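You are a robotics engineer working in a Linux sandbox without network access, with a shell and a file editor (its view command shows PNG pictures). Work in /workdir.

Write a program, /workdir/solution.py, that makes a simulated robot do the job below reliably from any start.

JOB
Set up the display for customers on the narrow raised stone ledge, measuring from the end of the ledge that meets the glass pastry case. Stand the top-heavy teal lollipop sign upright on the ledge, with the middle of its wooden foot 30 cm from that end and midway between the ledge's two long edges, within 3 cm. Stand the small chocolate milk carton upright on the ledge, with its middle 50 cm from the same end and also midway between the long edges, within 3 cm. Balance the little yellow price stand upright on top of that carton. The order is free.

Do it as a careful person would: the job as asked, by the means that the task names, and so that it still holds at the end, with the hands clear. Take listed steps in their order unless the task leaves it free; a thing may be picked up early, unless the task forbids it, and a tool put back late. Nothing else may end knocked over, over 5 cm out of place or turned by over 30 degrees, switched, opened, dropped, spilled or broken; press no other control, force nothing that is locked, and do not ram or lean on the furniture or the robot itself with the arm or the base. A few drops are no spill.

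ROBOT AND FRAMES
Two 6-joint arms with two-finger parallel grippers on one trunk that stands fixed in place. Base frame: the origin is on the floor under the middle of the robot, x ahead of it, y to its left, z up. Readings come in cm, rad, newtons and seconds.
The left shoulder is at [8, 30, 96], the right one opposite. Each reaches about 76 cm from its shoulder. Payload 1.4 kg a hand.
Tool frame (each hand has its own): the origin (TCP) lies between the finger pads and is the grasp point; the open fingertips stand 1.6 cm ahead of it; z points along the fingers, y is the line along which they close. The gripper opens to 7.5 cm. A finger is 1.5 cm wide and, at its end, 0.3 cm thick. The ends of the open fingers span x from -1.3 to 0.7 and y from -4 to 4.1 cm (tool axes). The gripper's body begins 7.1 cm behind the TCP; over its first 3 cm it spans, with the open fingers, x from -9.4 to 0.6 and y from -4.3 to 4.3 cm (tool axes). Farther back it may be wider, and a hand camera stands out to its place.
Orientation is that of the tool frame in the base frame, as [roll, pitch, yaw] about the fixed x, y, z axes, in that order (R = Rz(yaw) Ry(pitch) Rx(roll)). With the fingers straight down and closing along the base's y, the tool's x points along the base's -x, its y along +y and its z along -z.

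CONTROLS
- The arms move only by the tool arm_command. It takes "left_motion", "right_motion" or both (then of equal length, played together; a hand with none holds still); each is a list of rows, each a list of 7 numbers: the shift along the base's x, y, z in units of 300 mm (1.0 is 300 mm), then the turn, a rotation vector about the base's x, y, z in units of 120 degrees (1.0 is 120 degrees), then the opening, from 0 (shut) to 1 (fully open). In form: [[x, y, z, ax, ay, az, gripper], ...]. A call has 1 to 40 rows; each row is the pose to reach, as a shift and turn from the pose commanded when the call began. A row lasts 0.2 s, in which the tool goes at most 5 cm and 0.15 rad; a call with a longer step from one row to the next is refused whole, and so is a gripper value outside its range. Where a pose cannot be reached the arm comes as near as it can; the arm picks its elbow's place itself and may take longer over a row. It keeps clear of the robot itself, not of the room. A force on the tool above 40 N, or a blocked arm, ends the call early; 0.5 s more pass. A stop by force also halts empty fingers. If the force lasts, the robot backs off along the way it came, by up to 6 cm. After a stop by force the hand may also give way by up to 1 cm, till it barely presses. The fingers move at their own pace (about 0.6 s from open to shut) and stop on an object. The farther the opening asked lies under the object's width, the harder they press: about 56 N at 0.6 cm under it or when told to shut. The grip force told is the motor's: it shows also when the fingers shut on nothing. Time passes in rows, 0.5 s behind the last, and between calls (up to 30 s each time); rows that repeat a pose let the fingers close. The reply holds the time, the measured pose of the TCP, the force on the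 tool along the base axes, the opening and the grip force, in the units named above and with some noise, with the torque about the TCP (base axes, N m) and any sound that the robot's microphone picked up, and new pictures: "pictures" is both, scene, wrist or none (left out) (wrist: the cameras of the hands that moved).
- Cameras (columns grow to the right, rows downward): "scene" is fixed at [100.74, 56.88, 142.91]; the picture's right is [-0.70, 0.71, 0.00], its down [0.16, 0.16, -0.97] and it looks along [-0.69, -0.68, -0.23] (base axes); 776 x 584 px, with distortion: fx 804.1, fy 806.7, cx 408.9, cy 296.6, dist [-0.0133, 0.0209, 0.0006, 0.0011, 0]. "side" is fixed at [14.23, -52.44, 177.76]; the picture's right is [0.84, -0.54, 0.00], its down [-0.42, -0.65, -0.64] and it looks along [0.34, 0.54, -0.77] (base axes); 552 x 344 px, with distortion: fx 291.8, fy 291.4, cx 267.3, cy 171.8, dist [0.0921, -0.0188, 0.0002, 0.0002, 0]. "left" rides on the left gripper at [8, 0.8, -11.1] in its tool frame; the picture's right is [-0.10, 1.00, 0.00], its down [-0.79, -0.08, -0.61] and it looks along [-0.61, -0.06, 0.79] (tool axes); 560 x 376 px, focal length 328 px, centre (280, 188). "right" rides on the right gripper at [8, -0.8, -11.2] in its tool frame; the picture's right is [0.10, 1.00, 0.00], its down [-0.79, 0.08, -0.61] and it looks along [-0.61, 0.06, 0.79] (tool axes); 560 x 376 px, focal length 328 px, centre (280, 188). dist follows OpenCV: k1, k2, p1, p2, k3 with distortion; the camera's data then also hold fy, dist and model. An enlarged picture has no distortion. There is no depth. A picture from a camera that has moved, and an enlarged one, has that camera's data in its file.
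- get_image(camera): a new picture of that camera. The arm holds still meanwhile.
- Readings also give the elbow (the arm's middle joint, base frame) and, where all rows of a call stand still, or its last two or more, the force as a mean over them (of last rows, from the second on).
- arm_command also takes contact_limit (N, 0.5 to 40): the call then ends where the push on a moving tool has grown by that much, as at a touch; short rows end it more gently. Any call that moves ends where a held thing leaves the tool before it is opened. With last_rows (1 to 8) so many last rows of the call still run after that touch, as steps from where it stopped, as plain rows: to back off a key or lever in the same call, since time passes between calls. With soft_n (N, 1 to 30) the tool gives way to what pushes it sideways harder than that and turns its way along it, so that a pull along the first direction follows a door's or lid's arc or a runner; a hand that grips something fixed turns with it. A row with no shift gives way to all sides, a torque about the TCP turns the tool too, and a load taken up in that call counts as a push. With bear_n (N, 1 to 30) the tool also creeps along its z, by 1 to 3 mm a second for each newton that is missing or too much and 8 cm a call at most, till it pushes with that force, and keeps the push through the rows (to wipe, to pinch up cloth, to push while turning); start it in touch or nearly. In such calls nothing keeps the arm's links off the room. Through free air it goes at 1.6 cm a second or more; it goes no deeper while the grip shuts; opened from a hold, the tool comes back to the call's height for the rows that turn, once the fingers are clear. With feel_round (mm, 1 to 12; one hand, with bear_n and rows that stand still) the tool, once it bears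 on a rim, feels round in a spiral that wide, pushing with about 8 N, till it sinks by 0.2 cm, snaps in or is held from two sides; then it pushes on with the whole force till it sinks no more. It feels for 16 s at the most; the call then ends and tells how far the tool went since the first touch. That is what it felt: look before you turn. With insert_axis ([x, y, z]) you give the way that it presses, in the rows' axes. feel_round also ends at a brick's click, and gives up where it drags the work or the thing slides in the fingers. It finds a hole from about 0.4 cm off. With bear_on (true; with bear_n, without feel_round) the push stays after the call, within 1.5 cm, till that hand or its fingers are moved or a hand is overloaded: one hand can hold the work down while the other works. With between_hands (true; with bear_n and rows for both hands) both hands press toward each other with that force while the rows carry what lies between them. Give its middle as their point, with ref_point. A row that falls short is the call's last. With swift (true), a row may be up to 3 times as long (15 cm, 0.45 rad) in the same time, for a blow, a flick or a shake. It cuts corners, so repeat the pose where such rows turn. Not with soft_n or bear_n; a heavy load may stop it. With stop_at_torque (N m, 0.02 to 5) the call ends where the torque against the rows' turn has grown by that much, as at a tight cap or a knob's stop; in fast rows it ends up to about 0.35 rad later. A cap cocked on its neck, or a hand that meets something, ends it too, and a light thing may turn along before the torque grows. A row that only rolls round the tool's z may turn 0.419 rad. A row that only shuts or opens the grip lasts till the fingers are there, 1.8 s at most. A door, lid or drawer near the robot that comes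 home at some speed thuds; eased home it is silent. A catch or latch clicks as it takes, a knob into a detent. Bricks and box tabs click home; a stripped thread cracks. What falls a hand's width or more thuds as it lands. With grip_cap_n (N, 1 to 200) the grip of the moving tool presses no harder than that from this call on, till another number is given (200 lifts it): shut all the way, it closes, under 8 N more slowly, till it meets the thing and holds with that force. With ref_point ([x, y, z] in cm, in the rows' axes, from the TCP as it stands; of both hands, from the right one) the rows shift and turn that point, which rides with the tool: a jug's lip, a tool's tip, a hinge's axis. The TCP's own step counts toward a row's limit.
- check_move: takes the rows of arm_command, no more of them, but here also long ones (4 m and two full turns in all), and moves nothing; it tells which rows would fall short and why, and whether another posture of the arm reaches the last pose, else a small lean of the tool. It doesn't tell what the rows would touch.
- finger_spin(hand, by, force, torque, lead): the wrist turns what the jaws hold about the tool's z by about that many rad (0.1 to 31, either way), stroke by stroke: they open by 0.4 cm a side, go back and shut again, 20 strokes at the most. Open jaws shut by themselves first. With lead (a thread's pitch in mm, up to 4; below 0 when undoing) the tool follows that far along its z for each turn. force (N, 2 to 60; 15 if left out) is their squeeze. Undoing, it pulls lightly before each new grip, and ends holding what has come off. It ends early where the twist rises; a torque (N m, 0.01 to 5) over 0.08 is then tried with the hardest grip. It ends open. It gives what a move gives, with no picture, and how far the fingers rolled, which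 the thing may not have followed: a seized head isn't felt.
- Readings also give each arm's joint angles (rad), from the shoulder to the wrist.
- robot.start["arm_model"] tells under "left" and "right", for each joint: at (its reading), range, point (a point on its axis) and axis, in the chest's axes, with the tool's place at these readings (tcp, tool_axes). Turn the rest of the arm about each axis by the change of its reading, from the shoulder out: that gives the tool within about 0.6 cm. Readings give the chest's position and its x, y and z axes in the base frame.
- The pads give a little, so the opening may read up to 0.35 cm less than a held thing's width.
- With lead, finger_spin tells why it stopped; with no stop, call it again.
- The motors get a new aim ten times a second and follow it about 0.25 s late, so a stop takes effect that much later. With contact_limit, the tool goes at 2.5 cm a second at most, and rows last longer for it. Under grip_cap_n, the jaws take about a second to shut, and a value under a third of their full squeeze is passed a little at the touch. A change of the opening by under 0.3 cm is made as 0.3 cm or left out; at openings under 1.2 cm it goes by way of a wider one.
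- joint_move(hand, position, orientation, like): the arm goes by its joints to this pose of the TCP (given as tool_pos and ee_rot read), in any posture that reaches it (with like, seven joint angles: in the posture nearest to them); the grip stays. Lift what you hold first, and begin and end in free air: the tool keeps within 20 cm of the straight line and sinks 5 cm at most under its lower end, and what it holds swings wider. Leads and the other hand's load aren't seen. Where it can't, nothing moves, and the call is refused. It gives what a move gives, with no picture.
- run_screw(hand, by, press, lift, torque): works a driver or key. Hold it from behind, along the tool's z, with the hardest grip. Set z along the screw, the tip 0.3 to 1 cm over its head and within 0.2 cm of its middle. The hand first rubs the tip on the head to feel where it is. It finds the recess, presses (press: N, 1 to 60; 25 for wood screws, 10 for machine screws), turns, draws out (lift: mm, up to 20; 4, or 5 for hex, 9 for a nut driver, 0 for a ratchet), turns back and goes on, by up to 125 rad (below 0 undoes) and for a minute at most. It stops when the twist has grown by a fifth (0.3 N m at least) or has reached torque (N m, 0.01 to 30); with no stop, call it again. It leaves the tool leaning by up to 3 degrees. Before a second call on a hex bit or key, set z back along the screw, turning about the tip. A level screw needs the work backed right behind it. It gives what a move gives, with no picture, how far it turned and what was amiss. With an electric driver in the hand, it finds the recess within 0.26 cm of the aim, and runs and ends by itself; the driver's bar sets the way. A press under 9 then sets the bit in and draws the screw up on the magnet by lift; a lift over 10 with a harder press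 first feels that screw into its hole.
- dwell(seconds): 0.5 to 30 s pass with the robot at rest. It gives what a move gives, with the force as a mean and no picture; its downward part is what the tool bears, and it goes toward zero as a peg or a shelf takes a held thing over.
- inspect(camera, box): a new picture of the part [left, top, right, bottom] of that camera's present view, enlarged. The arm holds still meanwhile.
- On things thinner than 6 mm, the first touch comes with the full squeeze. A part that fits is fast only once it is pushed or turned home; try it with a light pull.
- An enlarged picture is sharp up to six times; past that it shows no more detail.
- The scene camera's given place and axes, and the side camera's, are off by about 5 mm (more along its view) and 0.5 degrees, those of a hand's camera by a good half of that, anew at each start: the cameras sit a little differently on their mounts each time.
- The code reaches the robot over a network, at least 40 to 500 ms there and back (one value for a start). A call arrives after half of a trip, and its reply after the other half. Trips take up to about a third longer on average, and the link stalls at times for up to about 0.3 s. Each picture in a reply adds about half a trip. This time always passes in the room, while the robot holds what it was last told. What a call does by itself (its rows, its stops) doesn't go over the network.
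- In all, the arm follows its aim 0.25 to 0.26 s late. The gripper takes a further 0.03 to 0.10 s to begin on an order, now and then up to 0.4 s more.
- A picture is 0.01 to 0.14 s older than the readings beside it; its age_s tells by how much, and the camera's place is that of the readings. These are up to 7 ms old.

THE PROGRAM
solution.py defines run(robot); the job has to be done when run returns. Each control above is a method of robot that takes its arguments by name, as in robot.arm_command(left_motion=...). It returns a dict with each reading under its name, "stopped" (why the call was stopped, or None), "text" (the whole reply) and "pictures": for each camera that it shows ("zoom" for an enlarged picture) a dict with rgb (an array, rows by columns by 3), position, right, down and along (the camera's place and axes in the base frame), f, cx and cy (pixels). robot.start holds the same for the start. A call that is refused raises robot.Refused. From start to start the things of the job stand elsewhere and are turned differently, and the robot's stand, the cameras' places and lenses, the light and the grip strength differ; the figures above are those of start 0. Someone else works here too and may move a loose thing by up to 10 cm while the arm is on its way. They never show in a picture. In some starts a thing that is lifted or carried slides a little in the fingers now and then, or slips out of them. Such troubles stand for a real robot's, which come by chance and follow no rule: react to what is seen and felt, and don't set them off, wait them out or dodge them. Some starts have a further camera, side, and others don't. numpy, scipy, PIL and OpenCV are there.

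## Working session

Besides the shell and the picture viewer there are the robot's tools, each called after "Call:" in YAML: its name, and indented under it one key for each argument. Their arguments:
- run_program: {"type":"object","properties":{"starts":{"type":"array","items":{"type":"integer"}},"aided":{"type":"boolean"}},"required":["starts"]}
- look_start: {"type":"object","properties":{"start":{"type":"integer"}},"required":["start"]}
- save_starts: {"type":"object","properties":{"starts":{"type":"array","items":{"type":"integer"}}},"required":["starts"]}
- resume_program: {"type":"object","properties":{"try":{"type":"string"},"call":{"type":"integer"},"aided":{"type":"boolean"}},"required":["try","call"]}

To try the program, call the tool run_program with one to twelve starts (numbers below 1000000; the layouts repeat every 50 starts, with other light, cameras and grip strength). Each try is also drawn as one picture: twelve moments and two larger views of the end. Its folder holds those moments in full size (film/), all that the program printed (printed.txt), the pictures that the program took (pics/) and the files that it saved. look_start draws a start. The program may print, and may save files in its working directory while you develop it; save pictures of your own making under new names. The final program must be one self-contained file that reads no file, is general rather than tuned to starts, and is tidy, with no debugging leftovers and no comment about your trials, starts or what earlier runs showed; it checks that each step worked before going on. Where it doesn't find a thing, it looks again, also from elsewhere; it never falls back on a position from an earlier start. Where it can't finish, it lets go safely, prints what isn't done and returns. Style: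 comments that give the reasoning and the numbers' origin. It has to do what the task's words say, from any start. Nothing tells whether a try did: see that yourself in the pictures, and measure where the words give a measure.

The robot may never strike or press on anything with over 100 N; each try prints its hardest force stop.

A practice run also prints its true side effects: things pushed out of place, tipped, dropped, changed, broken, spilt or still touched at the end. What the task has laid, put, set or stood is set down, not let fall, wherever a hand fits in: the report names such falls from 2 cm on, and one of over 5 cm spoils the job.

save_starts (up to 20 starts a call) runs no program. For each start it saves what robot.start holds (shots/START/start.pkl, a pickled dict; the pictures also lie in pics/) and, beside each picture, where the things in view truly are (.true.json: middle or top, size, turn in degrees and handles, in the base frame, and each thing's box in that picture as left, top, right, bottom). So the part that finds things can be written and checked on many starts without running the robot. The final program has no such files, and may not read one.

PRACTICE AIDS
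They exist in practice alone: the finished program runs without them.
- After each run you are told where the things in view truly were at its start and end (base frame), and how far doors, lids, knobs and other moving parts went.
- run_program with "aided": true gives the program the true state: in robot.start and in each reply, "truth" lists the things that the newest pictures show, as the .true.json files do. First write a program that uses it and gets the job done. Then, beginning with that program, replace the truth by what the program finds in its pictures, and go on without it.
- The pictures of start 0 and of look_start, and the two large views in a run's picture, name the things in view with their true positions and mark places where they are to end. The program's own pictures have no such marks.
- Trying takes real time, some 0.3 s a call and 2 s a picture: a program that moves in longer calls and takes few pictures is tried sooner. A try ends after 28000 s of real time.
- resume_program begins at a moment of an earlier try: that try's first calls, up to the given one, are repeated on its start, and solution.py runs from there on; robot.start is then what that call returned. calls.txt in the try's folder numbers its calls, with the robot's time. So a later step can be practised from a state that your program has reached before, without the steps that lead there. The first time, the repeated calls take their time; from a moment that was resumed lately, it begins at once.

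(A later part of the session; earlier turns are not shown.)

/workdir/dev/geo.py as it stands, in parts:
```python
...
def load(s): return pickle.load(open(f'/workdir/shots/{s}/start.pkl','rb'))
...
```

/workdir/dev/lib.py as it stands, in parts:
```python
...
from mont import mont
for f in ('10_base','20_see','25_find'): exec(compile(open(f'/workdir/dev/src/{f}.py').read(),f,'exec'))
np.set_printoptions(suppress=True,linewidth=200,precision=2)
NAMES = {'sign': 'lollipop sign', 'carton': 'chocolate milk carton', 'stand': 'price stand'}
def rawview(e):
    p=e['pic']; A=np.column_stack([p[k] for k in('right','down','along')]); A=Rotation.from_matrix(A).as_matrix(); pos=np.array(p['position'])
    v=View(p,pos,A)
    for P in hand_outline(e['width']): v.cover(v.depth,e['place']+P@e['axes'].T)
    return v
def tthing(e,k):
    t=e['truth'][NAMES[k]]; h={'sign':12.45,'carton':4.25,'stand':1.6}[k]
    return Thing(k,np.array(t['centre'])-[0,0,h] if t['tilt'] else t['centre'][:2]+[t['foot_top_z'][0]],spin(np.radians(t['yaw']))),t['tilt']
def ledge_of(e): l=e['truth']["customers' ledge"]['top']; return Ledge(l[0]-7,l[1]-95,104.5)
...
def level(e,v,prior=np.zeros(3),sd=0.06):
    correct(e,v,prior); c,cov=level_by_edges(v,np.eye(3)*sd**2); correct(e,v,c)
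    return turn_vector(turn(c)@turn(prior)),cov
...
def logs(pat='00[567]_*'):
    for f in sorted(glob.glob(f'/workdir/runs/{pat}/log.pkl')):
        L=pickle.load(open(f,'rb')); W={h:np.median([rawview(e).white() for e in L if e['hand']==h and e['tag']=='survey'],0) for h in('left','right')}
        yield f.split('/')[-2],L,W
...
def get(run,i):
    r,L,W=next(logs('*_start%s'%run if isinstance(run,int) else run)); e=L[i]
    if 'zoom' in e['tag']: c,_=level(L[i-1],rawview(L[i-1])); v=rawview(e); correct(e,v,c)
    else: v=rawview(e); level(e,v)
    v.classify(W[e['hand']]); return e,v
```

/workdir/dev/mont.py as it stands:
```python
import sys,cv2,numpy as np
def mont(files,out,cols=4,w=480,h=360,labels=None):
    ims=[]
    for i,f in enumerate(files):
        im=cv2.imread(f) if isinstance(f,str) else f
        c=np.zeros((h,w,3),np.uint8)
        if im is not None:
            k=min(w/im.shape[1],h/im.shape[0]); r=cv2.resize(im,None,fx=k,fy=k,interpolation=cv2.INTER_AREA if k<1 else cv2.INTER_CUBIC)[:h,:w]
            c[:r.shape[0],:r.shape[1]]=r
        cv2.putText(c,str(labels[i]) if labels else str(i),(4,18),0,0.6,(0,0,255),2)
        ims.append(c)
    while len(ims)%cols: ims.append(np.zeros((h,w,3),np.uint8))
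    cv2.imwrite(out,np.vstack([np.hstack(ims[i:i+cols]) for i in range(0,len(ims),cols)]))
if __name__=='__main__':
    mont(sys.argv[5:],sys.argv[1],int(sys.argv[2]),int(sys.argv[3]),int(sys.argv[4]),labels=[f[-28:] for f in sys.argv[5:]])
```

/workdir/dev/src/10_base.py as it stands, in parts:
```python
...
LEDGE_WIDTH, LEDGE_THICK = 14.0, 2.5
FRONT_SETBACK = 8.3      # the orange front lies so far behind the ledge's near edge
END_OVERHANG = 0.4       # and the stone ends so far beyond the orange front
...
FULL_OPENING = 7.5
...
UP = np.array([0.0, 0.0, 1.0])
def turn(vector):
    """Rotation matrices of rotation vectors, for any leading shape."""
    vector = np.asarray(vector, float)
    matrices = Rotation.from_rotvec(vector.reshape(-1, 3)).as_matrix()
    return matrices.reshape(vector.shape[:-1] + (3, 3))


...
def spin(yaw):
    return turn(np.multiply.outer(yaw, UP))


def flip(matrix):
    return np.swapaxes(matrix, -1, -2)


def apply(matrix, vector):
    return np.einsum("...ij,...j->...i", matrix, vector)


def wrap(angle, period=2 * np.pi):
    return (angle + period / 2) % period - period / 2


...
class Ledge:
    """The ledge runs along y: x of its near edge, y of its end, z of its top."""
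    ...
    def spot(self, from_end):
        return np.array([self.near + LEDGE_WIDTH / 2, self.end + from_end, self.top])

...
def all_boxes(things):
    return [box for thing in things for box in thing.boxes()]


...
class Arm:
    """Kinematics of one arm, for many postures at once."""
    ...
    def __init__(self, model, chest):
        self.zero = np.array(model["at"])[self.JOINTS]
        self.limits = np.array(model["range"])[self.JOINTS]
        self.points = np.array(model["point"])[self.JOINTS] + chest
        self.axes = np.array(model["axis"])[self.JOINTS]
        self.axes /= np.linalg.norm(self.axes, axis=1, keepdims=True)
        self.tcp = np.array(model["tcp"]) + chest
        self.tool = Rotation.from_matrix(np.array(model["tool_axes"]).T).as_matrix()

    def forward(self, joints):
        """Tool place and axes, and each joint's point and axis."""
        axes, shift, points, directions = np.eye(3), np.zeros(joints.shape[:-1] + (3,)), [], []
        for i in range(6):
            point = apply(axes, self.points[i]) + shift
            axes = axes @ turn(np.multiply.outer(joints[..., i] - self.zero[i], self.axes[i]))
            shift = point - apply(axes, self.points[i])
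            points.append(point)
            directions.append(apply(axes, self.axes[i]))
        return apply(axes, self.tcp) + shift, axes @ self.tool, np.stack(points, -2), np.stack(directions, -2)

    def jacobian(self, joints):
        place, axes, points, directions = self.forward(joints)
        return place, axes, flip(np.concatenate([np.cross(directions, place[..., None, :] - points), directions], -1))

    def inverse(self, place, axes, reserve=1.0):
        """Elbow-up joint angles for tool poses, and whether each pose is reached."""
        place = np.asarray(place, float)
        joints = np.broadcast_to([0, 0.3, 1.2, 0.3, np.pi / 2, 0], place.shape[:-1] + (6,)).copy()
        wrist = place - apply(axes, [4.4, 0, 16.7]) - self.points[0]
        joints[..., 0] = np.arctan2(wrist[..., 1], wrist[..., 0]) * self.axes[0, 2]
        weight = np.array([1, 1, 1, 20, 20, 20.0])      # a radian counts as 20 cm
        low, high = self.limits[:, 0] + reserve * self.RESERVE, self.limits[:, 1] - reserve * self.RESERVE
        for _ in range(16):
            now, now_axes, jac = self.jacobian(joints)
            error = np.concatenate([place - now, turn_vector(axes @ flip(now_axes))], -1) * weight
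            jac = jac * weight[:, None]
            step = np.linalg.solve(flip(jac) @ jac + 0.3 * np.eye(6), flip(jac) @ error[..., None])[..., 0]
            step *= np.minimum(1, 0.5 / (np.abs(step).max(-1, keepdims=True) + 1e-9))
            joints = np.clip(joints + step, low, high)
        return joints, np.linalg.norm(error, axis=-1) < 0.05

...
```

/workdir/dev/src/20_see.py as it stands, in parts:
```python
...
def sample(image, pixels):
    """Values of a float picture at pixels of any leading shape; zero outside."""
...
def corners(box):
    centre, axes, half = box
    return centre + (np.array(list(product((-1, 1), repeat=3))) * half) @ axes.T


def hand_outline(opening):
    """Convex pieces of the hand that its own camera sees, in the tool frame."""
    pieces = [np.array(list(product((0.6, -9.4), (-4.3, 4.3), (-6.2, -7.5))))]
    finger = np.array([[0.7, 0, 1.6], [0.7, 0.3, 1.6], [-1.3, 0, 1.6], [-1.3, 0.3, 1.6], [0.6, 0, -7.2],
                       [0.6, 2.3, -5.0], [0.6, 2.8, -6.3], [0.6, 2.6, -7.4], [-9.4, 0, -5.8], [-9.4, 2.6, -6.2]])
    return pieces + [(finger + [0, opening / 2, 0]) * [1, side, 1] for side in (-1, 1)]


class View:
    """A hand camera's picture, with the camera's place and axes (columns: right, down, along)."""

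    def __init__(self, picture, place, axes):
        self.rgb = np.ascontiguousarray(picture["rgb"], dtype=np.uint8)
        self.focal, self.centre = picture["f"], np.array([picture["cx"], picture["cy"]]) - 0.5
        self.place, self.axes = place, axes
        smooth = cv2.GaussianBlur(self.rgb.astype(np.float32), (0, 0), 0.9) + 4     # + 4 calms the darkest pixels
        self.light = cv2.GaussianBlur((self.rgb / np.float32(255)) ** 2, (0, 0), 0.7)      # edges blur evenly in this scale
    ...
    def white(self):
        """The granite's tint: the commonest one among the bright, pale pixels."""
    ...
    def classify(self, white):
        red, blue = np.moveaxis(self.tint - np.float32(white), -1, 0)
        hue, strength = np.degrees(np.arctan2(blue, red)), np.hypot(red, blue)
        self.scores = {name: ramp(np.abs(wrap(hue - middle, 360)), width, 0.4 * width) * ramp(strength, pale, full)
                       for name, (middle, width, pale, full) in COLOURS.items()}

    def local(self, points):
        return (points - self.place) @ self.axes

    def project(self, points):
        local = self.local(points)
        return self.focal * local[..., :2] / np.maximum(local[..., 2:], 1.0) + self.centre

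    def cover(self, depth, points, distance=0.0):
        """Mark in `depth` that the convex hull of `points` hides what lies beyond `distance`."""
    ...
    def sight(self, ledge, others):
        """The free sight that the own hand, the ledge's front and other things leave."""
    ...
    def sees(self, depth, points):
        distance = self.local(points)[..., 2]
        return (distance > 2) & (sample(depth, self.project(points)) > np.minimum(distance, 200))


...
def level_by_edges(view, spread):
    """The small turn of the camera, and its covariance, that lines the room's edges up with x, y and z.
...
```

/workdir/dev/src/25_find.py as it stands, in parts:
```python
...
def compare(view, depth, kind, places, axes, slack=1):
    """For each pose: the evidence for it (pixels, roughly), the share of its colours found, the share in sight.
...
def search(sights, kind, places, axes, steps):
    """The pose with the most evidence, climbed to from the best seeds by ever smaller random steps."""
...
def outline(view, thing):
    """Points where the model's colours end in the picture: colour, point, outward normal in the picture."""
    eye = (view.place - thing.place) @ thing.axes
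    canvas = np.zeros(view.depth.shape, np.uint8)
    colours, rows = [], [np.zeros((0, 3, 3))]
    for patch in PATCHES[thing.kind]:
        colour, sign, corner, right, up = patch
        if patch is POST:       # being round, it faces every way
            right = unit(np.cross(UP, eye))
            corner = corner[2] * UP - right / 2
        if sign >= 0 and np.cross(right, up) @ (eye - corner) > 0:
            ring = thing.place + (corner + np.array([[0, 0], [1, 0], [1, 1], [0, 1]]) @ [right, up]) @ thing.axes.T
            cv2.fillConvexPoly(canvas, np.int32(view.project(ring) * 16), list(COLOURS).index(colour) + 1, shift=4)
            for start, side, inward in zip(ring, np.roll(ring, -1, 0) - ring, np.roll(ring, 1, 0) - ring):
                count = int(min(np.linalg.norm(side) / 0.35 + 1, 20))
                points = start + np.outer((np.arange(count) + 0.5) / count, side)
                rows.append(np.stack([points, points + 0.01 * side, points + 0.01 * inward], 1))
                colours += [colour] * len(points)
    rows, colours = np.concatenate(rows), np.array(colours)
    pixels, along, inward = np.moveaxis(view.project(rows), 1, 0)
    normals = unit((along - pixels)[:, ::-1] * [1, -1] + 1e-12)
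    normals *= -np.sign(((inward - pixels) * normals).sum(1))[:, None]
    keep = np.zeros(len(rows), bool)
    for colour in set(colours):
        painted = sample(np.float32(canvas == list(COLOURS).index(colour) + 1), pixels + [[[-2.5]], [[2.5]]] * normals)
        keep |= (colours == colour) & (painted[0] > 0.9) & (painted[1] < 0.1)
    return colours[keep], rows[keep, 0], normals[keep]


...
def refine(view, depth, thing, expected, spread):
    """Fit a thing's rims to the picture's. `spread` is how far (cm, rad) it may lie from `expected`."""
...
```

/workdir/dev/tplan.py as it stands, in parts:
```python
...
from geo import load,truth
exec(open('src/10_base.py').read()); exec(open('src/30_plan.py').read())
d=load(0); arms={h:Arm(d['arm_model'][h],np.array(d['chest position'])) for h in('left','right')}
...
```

View /workdir/dev/m1.png

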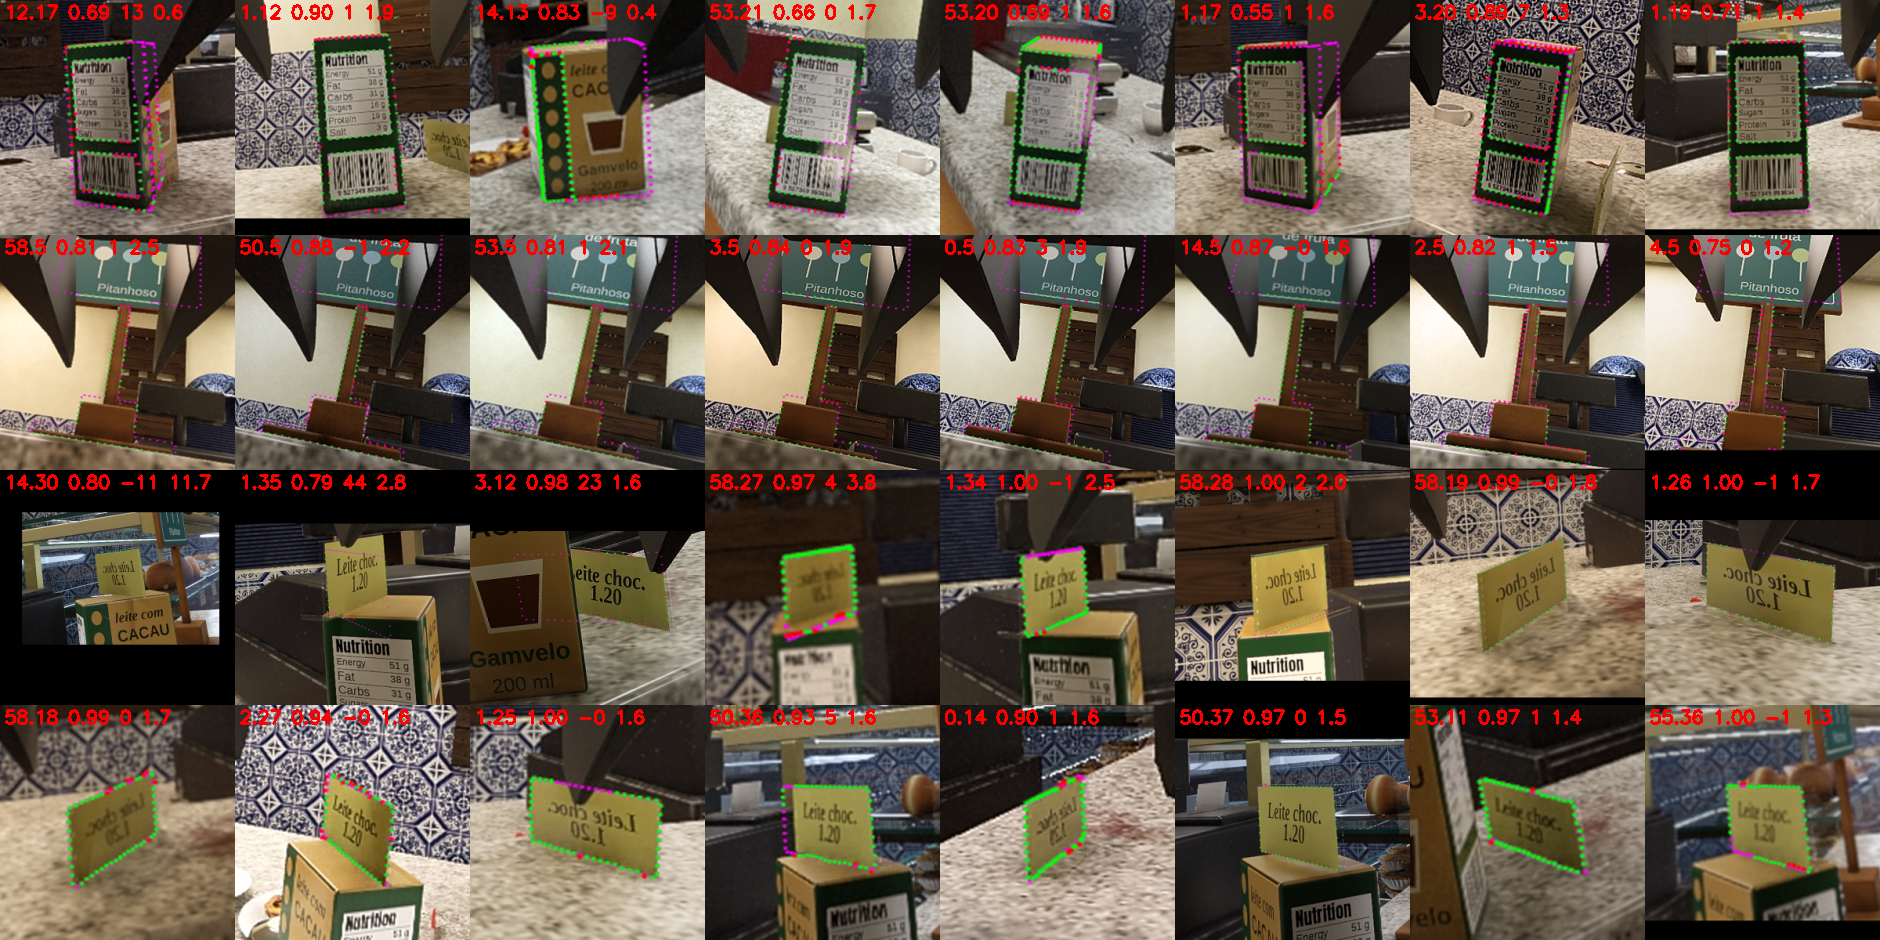

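```bash
cd /workdir/dev; cat > t4.py <<'E'
from lib import *
out=[]
for run,L,W in logs():
    for i,e in enumerate(L):
        if 'zoom' in e['tag']: continue
        v=rawview(e); c,cov=level(e,v); v.classify(W[e['hand']]); led=ledge_of(e); dps={}
        held=re.search('lifted|over|down',e['tag'])
        for k in('sign','carton'):
            th,tilt=tthing(e,k)
            if tilt or NAMES[k] not in e['seen'] or np.linalg.norm(th.place-v.place)>40 or (held and e['tag'].startswith(k)): continue
            if k=='sign' and v.place[2]<108: continue
            d=v.sight(led,[tthing(e,o)[0] for o in NAMES if o!=k]); rng=np.random.default_rng(0)
            s=search([(v,d)],k,th.place+rng.normal(size=(300,3))*.8,np.tile(th.axes,(300,1,1)),np.array([.6,.6,.4,0,0,.0])); r=refine(v,d,s,th,[2,2,2,.007,.007,.01])
            ev,fo,se=(x[0] for x in compare(v,d,k,r.place[None],r.axes[None]))
            if fo>.6 and se>.5 and r.dbg[1].mean()>.6: dps[k]=(th.place-r.place,r.doubt[:3],v.local(r.place)[2])
        out.append(dict(run=run,i=i,tag=e['tag'],hand=e['hand'],q=e['joints'],place=e['place'],axes=e['axes'],c=c,cov=cov,dps=dps,held=bool(held)))
pickle.dump(out,open('err.pkl','wb'))
E
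python3 t4.py 2>&1 | grep -vi warn; cat > t5.py <<'E'
from lib import *
O=pickle.load(open('err.pkl','rb'))
for run,h in(('007_start53','right'),('007_start58','right'),('007_start58','left'),('006_start1','left')):
    print(run,h)
    for o in O:
        if o['run']==run and o['hand']==h and (o['dps'] or o['tag']=='survey'): print(f"{o['tag']:13s}",o['q'].round(1),np.degrees(o['c']).round(1),*[f"{k[0]}{d[0].round(1)}" for k,d in o['dps'].items()])
E
python3 t5.py
```

```text
007_start53 right
survey        [-0.8 -0.   1.2  1.5  1.1 -0.7] [0.7 1.1 2. ]
survey        [ 0.6 -0.2  1.3  1.5  1.9  0.5] [-3.8  1.5  2.4]
sign look     [0.6 0.3 0.9 1.4 2.  0.5] [-4.1  1.8  2.2] s[-0.1 -0.7 -0.9]
sign after    [ 0.3 -0.1  1.4  1.2  1.7  0.2] [-2.9  2.2  2. ] s[-0.3 -0.3 -0.9]
carton look   [ 0.8  0.4  0.8  1.2  1.5 -0.1] [-3.7 -0.4  1.8] c[ 0.5 -0.8 -1.3]
carton pre    [ 0.8  0.2  1.3  0.6  1.4 -0.1] [-4.1 -0.5  1.6] c[ 0.5 -0.5 -1.5]
carton at     [ 0.8  0.4  1.1  0.6  1.5 -0.1] [-4.4 -0.6  1.2] c[ 0.7 -0.7 -1.6]
carton after  [ 0.5  0.1  1.2  1.1  1.4 -0.2] [-3.5  0.7  1.9] c[ 0.2 -0.7 -1. ]
stand watch   [ 0.4 -0.6  1.4  1.3  1.4 -0.1] [-3.5  0.7  1.4] s[ 0.4 -0.3 -1.3]
007_start58 right
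survey        [-0.8 -0.   1.2  1.5  1.1 -0.7] [1.7 1.8 1.4]
survey        [ 0.6 -0.2  1.3  1.5  1.9  0.5] [-2.9  1.5  1.7]
sign look     [0.3 0.4 0.7 1.4 1.8 0.3] [-2.4  3.2  1. ] s[-0.4 -0.1 -1.1]
sign after    [0.  0.3 0.9 1.2 1.6 0. ] [-1.5  3.4  0.4] s[-0.4  0.3 -1.1]
007_start58 left
survey        [ 0.9 -0.   1.2  1.5  2.1  0.7] [-1.3 -1.4  1. ]
survey        [-0.3 -0.3  1.4  1.4  1.4 -0.3] [-0.2 -1.9  1.1]
carton look   [0.2 0.2 1.1 1.1 1.8 0.3] [-0.8 -1.7  1.3] c[-0.6 -0.4  0.7]
carton pre    [ 0.3 -0.2  1.9  0.2  2.   0.1] [-1.1 -1.9  0.7] c[-0.9 -0.3  0.6]
carton at     [0.2 0.1 1.8 0.  1.9 0.1] [ -1.2  -1.9 -10.3] c[-0.9 -0.7  0.6]
carton after  [0.9 0.7 0.6 1.  2.2 0.4] [-1.1 -1.3  2. ] s[-1.5 -0.8  0.2] c[-1.  -0.8  0.3]
stand pre     [ 0.5  0.2  1.7 -0.   1.3 -0.1] [-0.8 -0.9 -0. ] c[-1.3  0.1  0.3]
stand after   [1.1 0.5 0.6 1.2 2.3 0.5] [-1.3 -0.9  0.1] c[-1.2 -0.9  0.3]
006_start1 left
survey        [ 0.9 -0.   1.2  1.5  2.1  0.8] [1.2 4.3 0.6]
survey        [-0.3 -0.4  1.5  1.4  1.4 -0.2] [-4.4  2.7  0.1]
carton look   [0.1 0.1 1.2 1.1 1.7 0.1] [-3.   3.5 -0.8] c[ 0.3  0.1 -1.3]
carton pre    [ 0.3 -0.1  1.6  0.4  2.   0.2] [-0.8  3.7 -1.5] c[ 0.8  0.1 -1.7]
carton at     [0.2 0.2 1.6 0.3 1.9 0.2] [-1.1  4.3 -9.6] c[ 1.2 -0.4 -1.7]
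carton look   [ 0.2  0.4  0.9  1.2  1.2 -0.5] [-1.8  4.8 -0.1] c[-0.1  0.  -0.9]
carton pre    [ 0.3  0.2  1.2  0.7  1.2 -0.2] [-0.5  5.  -0.8] c[ 0.2  0.3 -1.4]
carton at     [ 0.4  0.4  1.1  0.6  1.2 -0.2] [ 0.1  5.3 -0.9] s[ 0.5 -0.1 -1.7] c[ 0.3  0.3 -1.6]
carton after  [ 0.2  0.3  1.1  1.   1.2 -0.3] [-1.2  4.9 -0.5] c[ 0.  -0.1 -1.2]
stand look    [ 0.1  0.2  1.3  0.8  1.5 -0.1] [-2.5  4.4 -0.9] c[ 0.3  0.1 -1.4]
stand over    [ 0.4  0.4  1.1  0.3  1.3 -0.1] [ 0.9  4.8 -1.5] s[ 0.3  2.3 -2.8]
stand down    [ 0.5  0.4  1.2  0.2  1.3 -0.1] [ 1.   4.8 -1.5] s[ 0.8  0.8 -1.9]
```

```bash
cd /workdir/dev; cat > t5.py <<'E'
from lib import *
O=pickle.load(open('err.pkl','rb')); S=load(0); arms={h:Arm(S['arm_model'][h],np.array(S['chest position'])) for h in('left','right')}
res=[];EP=[];D=[]
for run in sorted({o['run'] for o in O}):
  for h in arms:
    X=[o for o in O if o['run']==run and o['hand']==h and not o['held'] and not o['tag'].endswith(' at') and np.sqrt(np.diag(o['cov']).max())<.01]
    if len(X)<6: continue
    q=np.array([o['q'] for o in X]); p,A,J=arms[h].jacobian(q); c=np.array([o['c'] for o in X])
    pts,dirs=arms[h].forward(q)[2:]
    com=p-apply(A,[3,0,12]); g=np.einsum('nji,nji->nj',np.cross(com[:,None]-pts,-UP),dirs)/30
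    def fitm(H,sd):
        w=np.ones(len(X)); 
        for it in range(6):
            Hs=(H*w[:,None,None]).reshape(-1,H.shape[2]); x=np.linalg.solve(Hs.T@Hs/.006**2+np.diag(1/sd**2),Hs.T@(c*w[:,None]).ravel()/.006**2); r=c-H@x; w=1/np.sqrt(1+(np.linalg.norm(r,axis=1)/.015)**2)
        return x,r
    x,r=fitm(J[:,3:],np.full(6,.04)); x2,r2=fitm(np.dstack([J[:,3:],J[:,3:]*g[:,None]]),np.r_[np.full(6,.04),np.full(6,.02)])
    ep=np.array([np.mean([d[0] for d in o['dps'].values()],0) if o['dps'] else [np.nan]*3 for o in X]); pe=J[:,:3]@x
    print(run[4:],h[0],len(X),'d',np.degrees(x).round(1),'rms',np.degrees(np.median(np.abs(r),0)).round(2),np.degrees(np.abs(r).max(0)).round(1),'| ep',np.nanmean(ep,0).round(1),np.nanstd(ep,0).round(1),'pred',pe[~np.isnan(ep[:,0])].mean(0).round(1))
    for o,e_,Jj,Aa in zip(X,ep,J,A):
        if not np.isnan(e_[0]): D.append((run+h,e_,o['c'],Aa,Jj,x))
pickle.dump(D,open('d.pkl','wb'))
E
python3 t5.py 2>&1 | grep -vi warn
```

```text
start4 l 8 d [-0.1  0.7  0.7  0.7  1.4 -3.1] rms [0.44 0.22 0.12] [1.  0.9 1.7] | ep [-0.3  0.2 -1. ] [0.1 0.2 0.2] pred [ 0.2  0.6 -1.3]
start4 r 10 d [ 0.2 -0.8 -0.8 -0.8  1.6 -1.5] rms [0.2  0.23 0.07] [0.7 0.4 0.3] | ep [-1.1  0.5  0.5] [0.2 0.4 0.1] pred [ 0.2 -0.3  1.3]
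start9 l 6 d [-0.4  0.2  0.2  0.2 -0.6  0.4] rms [0.17 0.04 0.29] [0.3 0.3 1.2] | ep [-1.1  0.5  0. ] [0.1 0.1 0.2] pred [ 0.   0.1 -0.4]
start9 r 6 d [-0.5  0.1  0.1  0.1 -0.9 -1. ] rms [0.13 0.15 0.09] [0.6 0.5 0.3] | ep [-0.1  0.1 -0.1] [0.1 0.1 0.1] pred [ 0.1 -0.2 -0.3]
start0 l 7 d [0.5 0.6 0.6 0.6 1.2 1.4] rms [0.19 0.08 0.13] [0.6 0.9 0.3] | ep [ 0.4 -0.  -0.2] [0.1 0.1 0.1] pred [-0.1 -0.  -0.7]
start1 l 11 d [-0.5  1.3  1.3  1.3 -2.6  1.2] rms [0.18 0.16 0.25] [0.5 0.5 0.4] | ep [ 0.3  0.1 -1.3] [0.3 0.1 0.2] pred [-0.3 -0.3 -2.1]
start1 r 6 d [-0.4 -0.1 -0.1 -0.1  0.6  1.3] rms [0.13 0.23 0.22] [0.7 0.7 0.4] | ep [0.  0.4 0.2] [0.2 0.  0.1] pred [ 0.2 -0.3  0.2]
start12 l 8 d [-0.3  0.3  0.3  0.3 -0.8  1.8] rms [0.32 0.3  0.1 ] [0.6 0.6 0.5] | ep [ 0.1 -0.  -0. ] [0.1 0.1 0.1] pred [ 0.  -0.1 -0.7]
start14 l 10 d [-0.2 -0.1 -0.1 -0.1  0.1 -1.7] rms [0.21 0.05 0.16] [0.4 0.6 0.8] | ep [-0.2  0.1 -0. ] [0.1 0.2 0.1] pred [0.1 0.2 0.1]
start14 r 6 d [ 0.   0.7  0.7  0.7  1.1 -0.7] rms [0.03 0.21 0.21] [0.1 0.5 0.4] | ep [-0.3 -0.1 -0.6] [0.1 0.2 0. ] pred [-0.1 -0.4 -0.9]
start2 r 11 d [ 0.1  0.6  0.6  0.6 -0.4 -1.2] rms [0.23 0.25 0.27] [0.9 1.  0.9] | ep [ 0.2  0.1 -0.6] [0.1 0.1 0.2] pred [-0.1  0.1 -1. ]
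start3 l 13 d [ 0.8  1.   1.   1.   1.9 -4.8] rms [0.09 0.14 0.15] [0.4 0.4 0.5] | ep [-0.1  0.5 -0.6] [0.2 0.3 0.4] pred [-0.   0.4 -1.4]
start3 r 9 d [ 0.4  0.8  0.8  0.8  0.6 -2.4] rms [0.17 0.49 0.11] [1.3 1.4 0.4] | ep [-0.1 -0.2 -1. ] [0.2 0.1 0.2] pred [-0.  -0.  -1.2]
start50 l 11 d [0.4 0.5 0.5 0.5 1.3 0.9] rms [0.19 0.17 0.17] [0.7 1.  0.4] | ep [-0.3 -0.1 -0.6] [0.1 0.1 0.2] pred [-0.1  0.  -0.8]
start50 r 6 d [-0.5  0.8  0.8  0.8 -0.6 -4.3] rms [0.12 0.21 0.16] [0.4 0.4 0.3] | ep [-0.2 -0.1 -1. ] [0.1 0.2 0. ] pred [-0.1 -0.5 -1.2]
start53 l 8 d [ 1.   0.9  0.9  0.9  1.7 -4.5] rms [0.15 0.17 0.12] [0.7 0.4 0.3] | ep [ 0.5  0.2 -0.4] [0.1 0.2 0.4] pred [-0.1  0.2 -1.4]
start53 r 9 d [-0.2  0.9  0.9  0.9  0.4 -3.4] rms [0.27 0.15 0.15] [1.1 0.9 0.4] | ep [ 0.2 -0.6 -1.2] [0.3 0.2 0.2] pred [ 0.2 -0.5 -1.3]
start55 l 11 d [-0.3 -0.3 -0.3 -0.3 -0.2 -0.5] rms [0.15 0.1  0.31] [0.5 0.5 0.8] | ep [-0.3  0.2  0.5] [0.1 0.2 0.1] pred [0.1 0.2 0.6]
start55 r 6 d [-0.4 -0.7 -0.7 -0.7 -0.6  1.1] rms [0.11 0.19 0.08] [0.5 0.5 0.3] | ep [-0.6  0.5  0.6] [0.1 0.1 0. ] pred [0.1 0.  1. ]
start56 l 8 d [-0.4  0.4  0.4  0.4 -0.1 -6.2] rms [0.22 0.23 0.1 ] [0.5 0.5 0.2] | ep [ 0.1 -0.  -0.2] [0.1 0.1 0.1] pred [ 0.1  0.7 -0.6]
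start56 r 6 d [ 0.4 -0.2 -0.2 -0.2  2.5 -1.9] rms [0.1  0.22 0.19] [0.5 0.5 0.4] | ep [-0.4  0.3  0.2] [0.1 0.  0.1] pred [ 0.1 -0.6  0.4]
start57 l 11 d [-0.7 -0.5 -0.5 -0.5 -2.6 -0.6] rms [0.22 0.05 0.17] [0.8 0.9 1. ] | ep [-0.5  0.4  0.7] [0.3 0.2 0.2] pred [ 0.  -0.1  0.9]
start57 r 6 d [ 0.1 -0.5 -0.5 -0.5  1.9 -1.3] rms [0.14 0.28 0.14] [0.6 0.6 0.3] | ep [-0.4  0.5  0.5] [0.1 0.1 0.1] pred [ 0.2 -0.5  0.7]
start58 l 8 d [-0.2 -0.5 -0.5 -0.5  0.3  0.7] rms [0.3  0.19 0.37] [0.5 0.5 1.2] | ep [-1.  -0.5  0.4] [0.3 0.4 0.2] pred [0.1 0.2 0.9]
start58 r 6 d [-0.1  1.1  1.1  1.1  0.1 -1.7] rms [0.17 0.24 0.16] [0.4 1.  0.6] | ep [-0.4  0.1 -1.1] [0.  0.2 0. ] pred [-0.1 -0.3 -1.6]
```

```bash
cd /workdir/dev/src; python3 - <<'E'
s=open('10_base.py').read()
s=s.replace('''        self.tool = Rotation.from_matrix(np.array(model["tool_axes"]).T).as_matrix()
''','''        self.tool = Rotation.from_matrix(np.array(model["tool_axes"]).T).as_matrix()
        self.bias = np.zeros(6)     # how far each joint truly stands beyond its reading
''').replace("joints[..., i] - self.zero[i], self.axes[i]","joints[..., i] + self.bias[i] - self.zero[i], self.axes[i]")
s=s.replace('''    def inverse(self''','''    def error(self, joints):
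        """Shift and turn that take the tool from where it is read to where it truly is."""
        (place, axes), (read_place, read_axes) = (self.forward(angles)[:2] for angles in (joints, joints - self.bias))
        return place - read_place, axes @ flip(read_axes)

    def inverse(self''')
open('10_base.py','w').write(s)
s=open('25_find.py').read()
s=s.replace('''        if sign >= 0 and np.cross(right, up) @ (eye - corner) > 0:''','''        if sign >= 0 and colour != "teal" and np.cross(right, up) @ (eye - corner) > 0:     # teal has a double rim''')
s+='''

def orange_share(views, points):
    """For each row of `points`, how much of it looks orange; NaN where too little of it is in sight."""
    seen = [view.sees(view.depth, points) for view in views]
    orange = sum((sample(view.scores["orange"], view.project(points)) * shown).sum(1) for view, shown in zip(views, seen))
    count = np.sum(seen, axis=(0, 2))
    return np.where(count >= 10, orange / np.maximum(count, 1), np.nan)


def step_in(places, shares):
    """Where `shares` rises from nothing to nearly all, or None. `places` lie 1 mm apart."""
    before, after = (np.convolve(shares, np.ones(12) / 12, "same")[part] for part in (slice(0, -14), slice(14, None)))
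    rise = np.nan_to_num(after - before)
    best = rise.argmax()
    if rise[best] < 0.55:
        return None
    slope = np.maximum(np.nan_to_num(np.diff(shares)), 0)[max(0, best - 1):best + 15] ** 2
    return np.average(places[max(0, best - 1):][:len(slope)], weights=slope)


def find_near_edge(views, top, low, high):
    """The x, between `low` and `high`, at which the ledge's lower front edge cuts off the orange counter."""
    across = np.arange(high, low, -0.1)
    along = np.mean([view.place[1] for view in views]) + np.arange(-45, 45, 0.5)
    points = np.stack(np.broadcast_arrays(across[:, None], along, top - LEDGE_THICK), -1)
    shares = orange_share(views, points)
    return step_in(across, shares / max(np.nanmax(shares, initial=0), 0.3))


def find_end(views, near, top):
    """The y of the ledge's end, from where the orange counter begins beside the pastry case."""
    along = np.arange(-90, -20, 0.1)
    points = np.stack(np.broadcast_arrays(near + FRONT_SETBACK, along[:, None], top - np.arange(8.5, 16, 0.25)), -1)
    shares = orange_share(views, points)
    # Pastries are orange too, but only the counter stays so for the next 8 cm.
    lasting = np.array([np.mean(np.nan_to_num(shares[i:i + 80])) for i in range(len(shares))])
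    start = step_in(along, shares * (lasting > 0.6))
    return None if start is None else start - END_OVERHANG
'''
open('25_find.py','w').write(s)
E
cat > 40_hand.py <<'E'


# ----------------------------------------------------------------------------
# A hand: its readings corrected by what its camera sees, and its moves
# ----------------------------------------------------------------------------
class Hand:
    # The readings are off by some degrees, nearly all of it in the wrist's three joints.
    FIRST_DOUBT = np.diag(np.radians([0.45, 0.4, 0.4, 2.2, 1.7, 2.8]) ** 2)
    DRIFT = np.diag(np.radians([0.03, 0.03, 0.03, 0.15, 0.15, 0.15]) ** 2)     # from picture to picture
    SCATTER = np.eye(3) * np.radians(0.35) ** 2     # what offsets of the joints leave unexplained

    def __init__(self, robot, name):
        self.robot, self.name, start = robot, name, robot.start
        self.arm = Arm(start["arm_model"][name], np.array(start["chest position"]))
        self.doubt, self.whites = self.FIRST_DOUBT, []
        self.opening, self.load = FULL_OPENING, None
        self.read(start)
        picture = start["pictures"][name]
        self.lens = self.axes.T @ (picture["position"] - self.place)
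        self.lens_axes = self.axes.T @ camera_axes(picture)

    def read(self, reply):
        self.reply, self.width = reply, reply[self.name + "_width"]
        self.joints = np.array(reply[self.name + "_joint angles"], float)[Arm.JOINTS]
        self.read_place = np.array(reply[self.name + "_tool_pos"], float)
        self.read_axes = Rotation.from_euler("xyz", reply[self.name + "_ee_rot"]).as_matrix()
        shift, twist = self.arm.error(self.joints)
        self.place, self.axes = self.read_place + shift, twist @ self.read_axes

    @property
    def pose(self):
        return self.place, self.axes

    def view_of(self, picture, axes):
        """A view from the camera of the hand, were the hand turned to `axes`."""
        view = View(picture, self.place + axes @ self.lens, axes @ self.read_axes.T @ camera_axes(picture))
        for piece in hand_outline(self.width):
            view.cover(view.depth, self.place + piece @ axes.T)
        return view

    def look(self, things=()):
        """Take a picture, and learn from the room's edges in it how the hand is truly turned."""
        self.read(self.robot.get_image(camera=self.name))
        picture = self.reply["pictures"][self.name]
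        view = self.view_of(picture, self.axes)
        for centre, axes, half in all_boxes(things):        # their edges are not square to the room
            view.cover(view.depth, corners((centre, axes, half + 0.5)))
        # One step of a Kalman filter on the joints' offsets.
        jac, doubt = self.arm.jacobian(self.joints)[2][3:], self.doubt + self.DRIFT
        spread = jac @ doubt @ jac.T + self.SCATTER
        correction, left = level_by_edges(view, spread)
        gain = doubt @ jac.T @ np.linalg.inv(spread)
        self.arm.bias = self.arm.bias + gain @ correction
        self.doubt = doubt - gain @ (spread - left) @ gain.T
        self.seen_axes = turn(correction) @ self.axes
        self.read(self.reply)
        view = self.view_of(picture, self.seen_axes)
        if len(self.whites) < 2:        # the first pictures are full of granite
            self.whites.append(view.white())
        view.classify(np.mean(self.whites, axis=0))
        return view
E
python3 - <<'E'
s=open('20_see.py').read()
s=s.replace('''class View:''','''def camera_axes(picture):
    return Rotation.from_matrix(np.column_stack([picture[key] for key in ("right", "down", "along")])).as_matrix()


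class View:''')
open('20_see.py','w').write(s)
E
cd ..; sed -i "s/for f in ('10_base','20_see','25_find')/for f in ('10_base','20_see','25_find','30_plan','40_hand')/" lib.py; cat >> lib.py <<'E'
class Fake:
    start=load(0)
    def set(s,e):
        h=e['hand']; q=np.insert(e['joints'],2,0); s.r={h+'_tool_pos':e.get('read_place',e['place']),h+'_ee_rot':Rotation.from_matrix(e.get('read_axes',e['axes'])).as_euler('xyz'),h+'_joint angles':q,h+'_width':e['width'],'pictures':{h:e['pic'],'zoom':e['pic']}}
    def get_image(s,camera): return s.r
    def inspect(s,camera,box): return s.r
def fakehands():
    F=Fake(); return F,{h:Hand(F,h) for h in('left','right')}
E
cat > t6.py <<'E'
from lib import *
R=[]
for run,L,W in logs():
    F,H=fakehands(); V=[]; t0=time.time()
    for e in L[:4]: F.set(e); V.append(H[e['hand']].look())
    T=ledge_of(L[3]); nears=[find_near_edge([v],104.5,32,60) for v in V]; near=np.median([n for n in nears if n]); end=find_end(V[:2],near,104.5)
    led=Ledge(near,end,104.5); out=[]; found=[]; rng=np.random.default_rng(0)
    for k in NAMES:
        n=6000; P=led.spot(60)+rng.uniform(-1,1,(n,3))*[6,50,0.7]; A=spin(rng.uniform(-1,1,n)*(0.7 if k=='sign' else 1.57)-np.pi/2)
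        S=[(v,v.sight(led,found)) for v in V]; s=search(S,k,P,A,np.array([1,1,.3,0,0,.2])); found.append(s)
        C=np.array([np.ravel(compare(v,d,k,s.place[None],s.axes[None])) for v,d in S]); j=C[:,0].argmax()
        th=[tthing(e,k)[0] for e in L if NAMES[k] in e['truth']][0]
        out.append(f"{k[:2]} {(s.place-th.place).round(1)} {np.degrees(wrap(s.yaw-th.yaw,np.pi)):.0f} {C[j,0]:.0f} {C[j,1]:.2f} {C[j,2]:.2f}")
    print(run[9:],np.round([(n or 0)-T.near for n in nears],1),round(end-T.end,1),*out,round(time.time()-t0),sep='|')
E
python3 t6.py 2>&1 | grep -vi warn
```

```text
4|[1.8 1.5 0.7 0.2]|0.1|si [ 1.2 -0.2  0.2] -0 2573 0.89 0.92|ca [ 1.7  1.7 -0.2] 3 955 0.65 1.00|st [-0.   1.4  0.3] 7 852 0.97 1.00|5
9|[-44.2  -0.2  -0.1   0.3]|-0.1|si [ 0.2 -0.  -0. ] -0 3439 0.88 0.74|ca [ 0.5  0.  -0.3] 7 290 0.56 1.00|st [-0.2  0.4  0.1] 6 788 0.99 1.00|5
0|[ 0.2 -0.3 -0.7 -0.7]|0.0|si [-0.5  0.   0.3] -1 2640 0.91 0.81|ca [-0.7  0.4  0. ] -1 2459 0.81 0.84|st [-0.1  0.3  0.1] 3 1177 0.99 1.00|5
1|[ 0.4  0.1  0.3 -0.7]|-0.0|si [-1.3 -0.5  0.7] -3 2215 0.92 0.67|ca [-2.2 -0.   0.9] 5 811 0.70 1.00|st [-1.3 -1.3  0.3] -5 425 0.99 0.78|5
12|[ 0.4  0.2 -0.5 -1.1]|1.1|si [-1.1  0.4  0.4] 1 2704 0.95 0.60|ca [ 0.2  0.6 -0.3] 0 830 0.77 1.00|st [-1.6  0.4  0.1] 0 1010 0.99 1.00|5
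14|[-0.  -0.3  0.2  0.8]|-0.6|si [0.4 0.4 0.1] -1 2913 0.92 0.86|ca [0.1 0.4 0.1] 0 966 0.62 0.99|st [-0.3  0.1 -0. ] -1 994 0.99 1.00|5
2|[-0.5 -0.8 -0.6 -1.6]|0.1|si [-0.2  0.3 -0.1] -0 2968 0.89 0.94|ca [-0.8  0.5 -0.2] 4 2027 0.71 1.00|st [-0.3  1.  -0.4] 0 544 0.97 1.00|5
3|[ 0.6 -0.3 -0.7 -0.7]|-0.3|si [ 0.4  0.2 -0.3] -3 3505 0.96 0.72|ca [-0.7  0.7 -0.1] -1 3161 0.91 1.00|st [-0.1  1.3 -0.3] 0 619 0.98 1.00|5
50|[ 0.7  0.3  0.6 -0.2]|-0.6|si [ 0.4 -0.1  0.3] -5 2441 0.86 0.95|ca [-0.   0.8  0. ] 3 1423 0.72 1.00|st [1.1 0.4 0.2] 3 1085 0.99 1.00|5
53|[ 0.6 -0.1 -1.4 -1.4]|-0.0|si [-0.5  0.3  0. ] -2 3497 0.91 0.79|ca [-0.6  0.9 -0. ] 9 2099 0.79 0.91|st [-0.7  1.3 -0. ] 1 635 0.94 1.00|5
55|[ 1.2  0.9  0.2 -0.3]|0.0|si [1.1 0.  0. ] 1 2930 0.91 0.90|ca [ 0.5  0.5 -0.2] 4 1613 0.72 1.00|st [ 1.7  0.3 -0.3] 1 762 0.97 1.00|5
56|[ 1.   0.3 -1.  -1.1]|0.1|si [ 0.4 -0.4 -0. ] -3 2797 0.95 0.38|ca [-1.   0.5 -0.1] -0 2100 0.84 0.63|st [ 0.4 -1.  -0.4] -3 516 0.97 1.00|5
57|[-44.2   0.5   1.6  -0. ]|-0.3|si [ 1.  -0.5  0.1] 1 3026 0.90 0.73|ca [ 0.9 -0.3 -0.6] 1 1855 0.75 1.00|st [ 0.4 -0.5 -0.3] -3 774 0.99 1.00|5
58|[0.3 0.4 1.  0.4]|-0.3|si [1. 1. 0.] 0 2363 0.87 0.97|ca [ 0.4  1.  -0.2] 10 396 0.56 0.95|st [0.7 1.5 0.3] -1 746 0.96 1.00|5
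```

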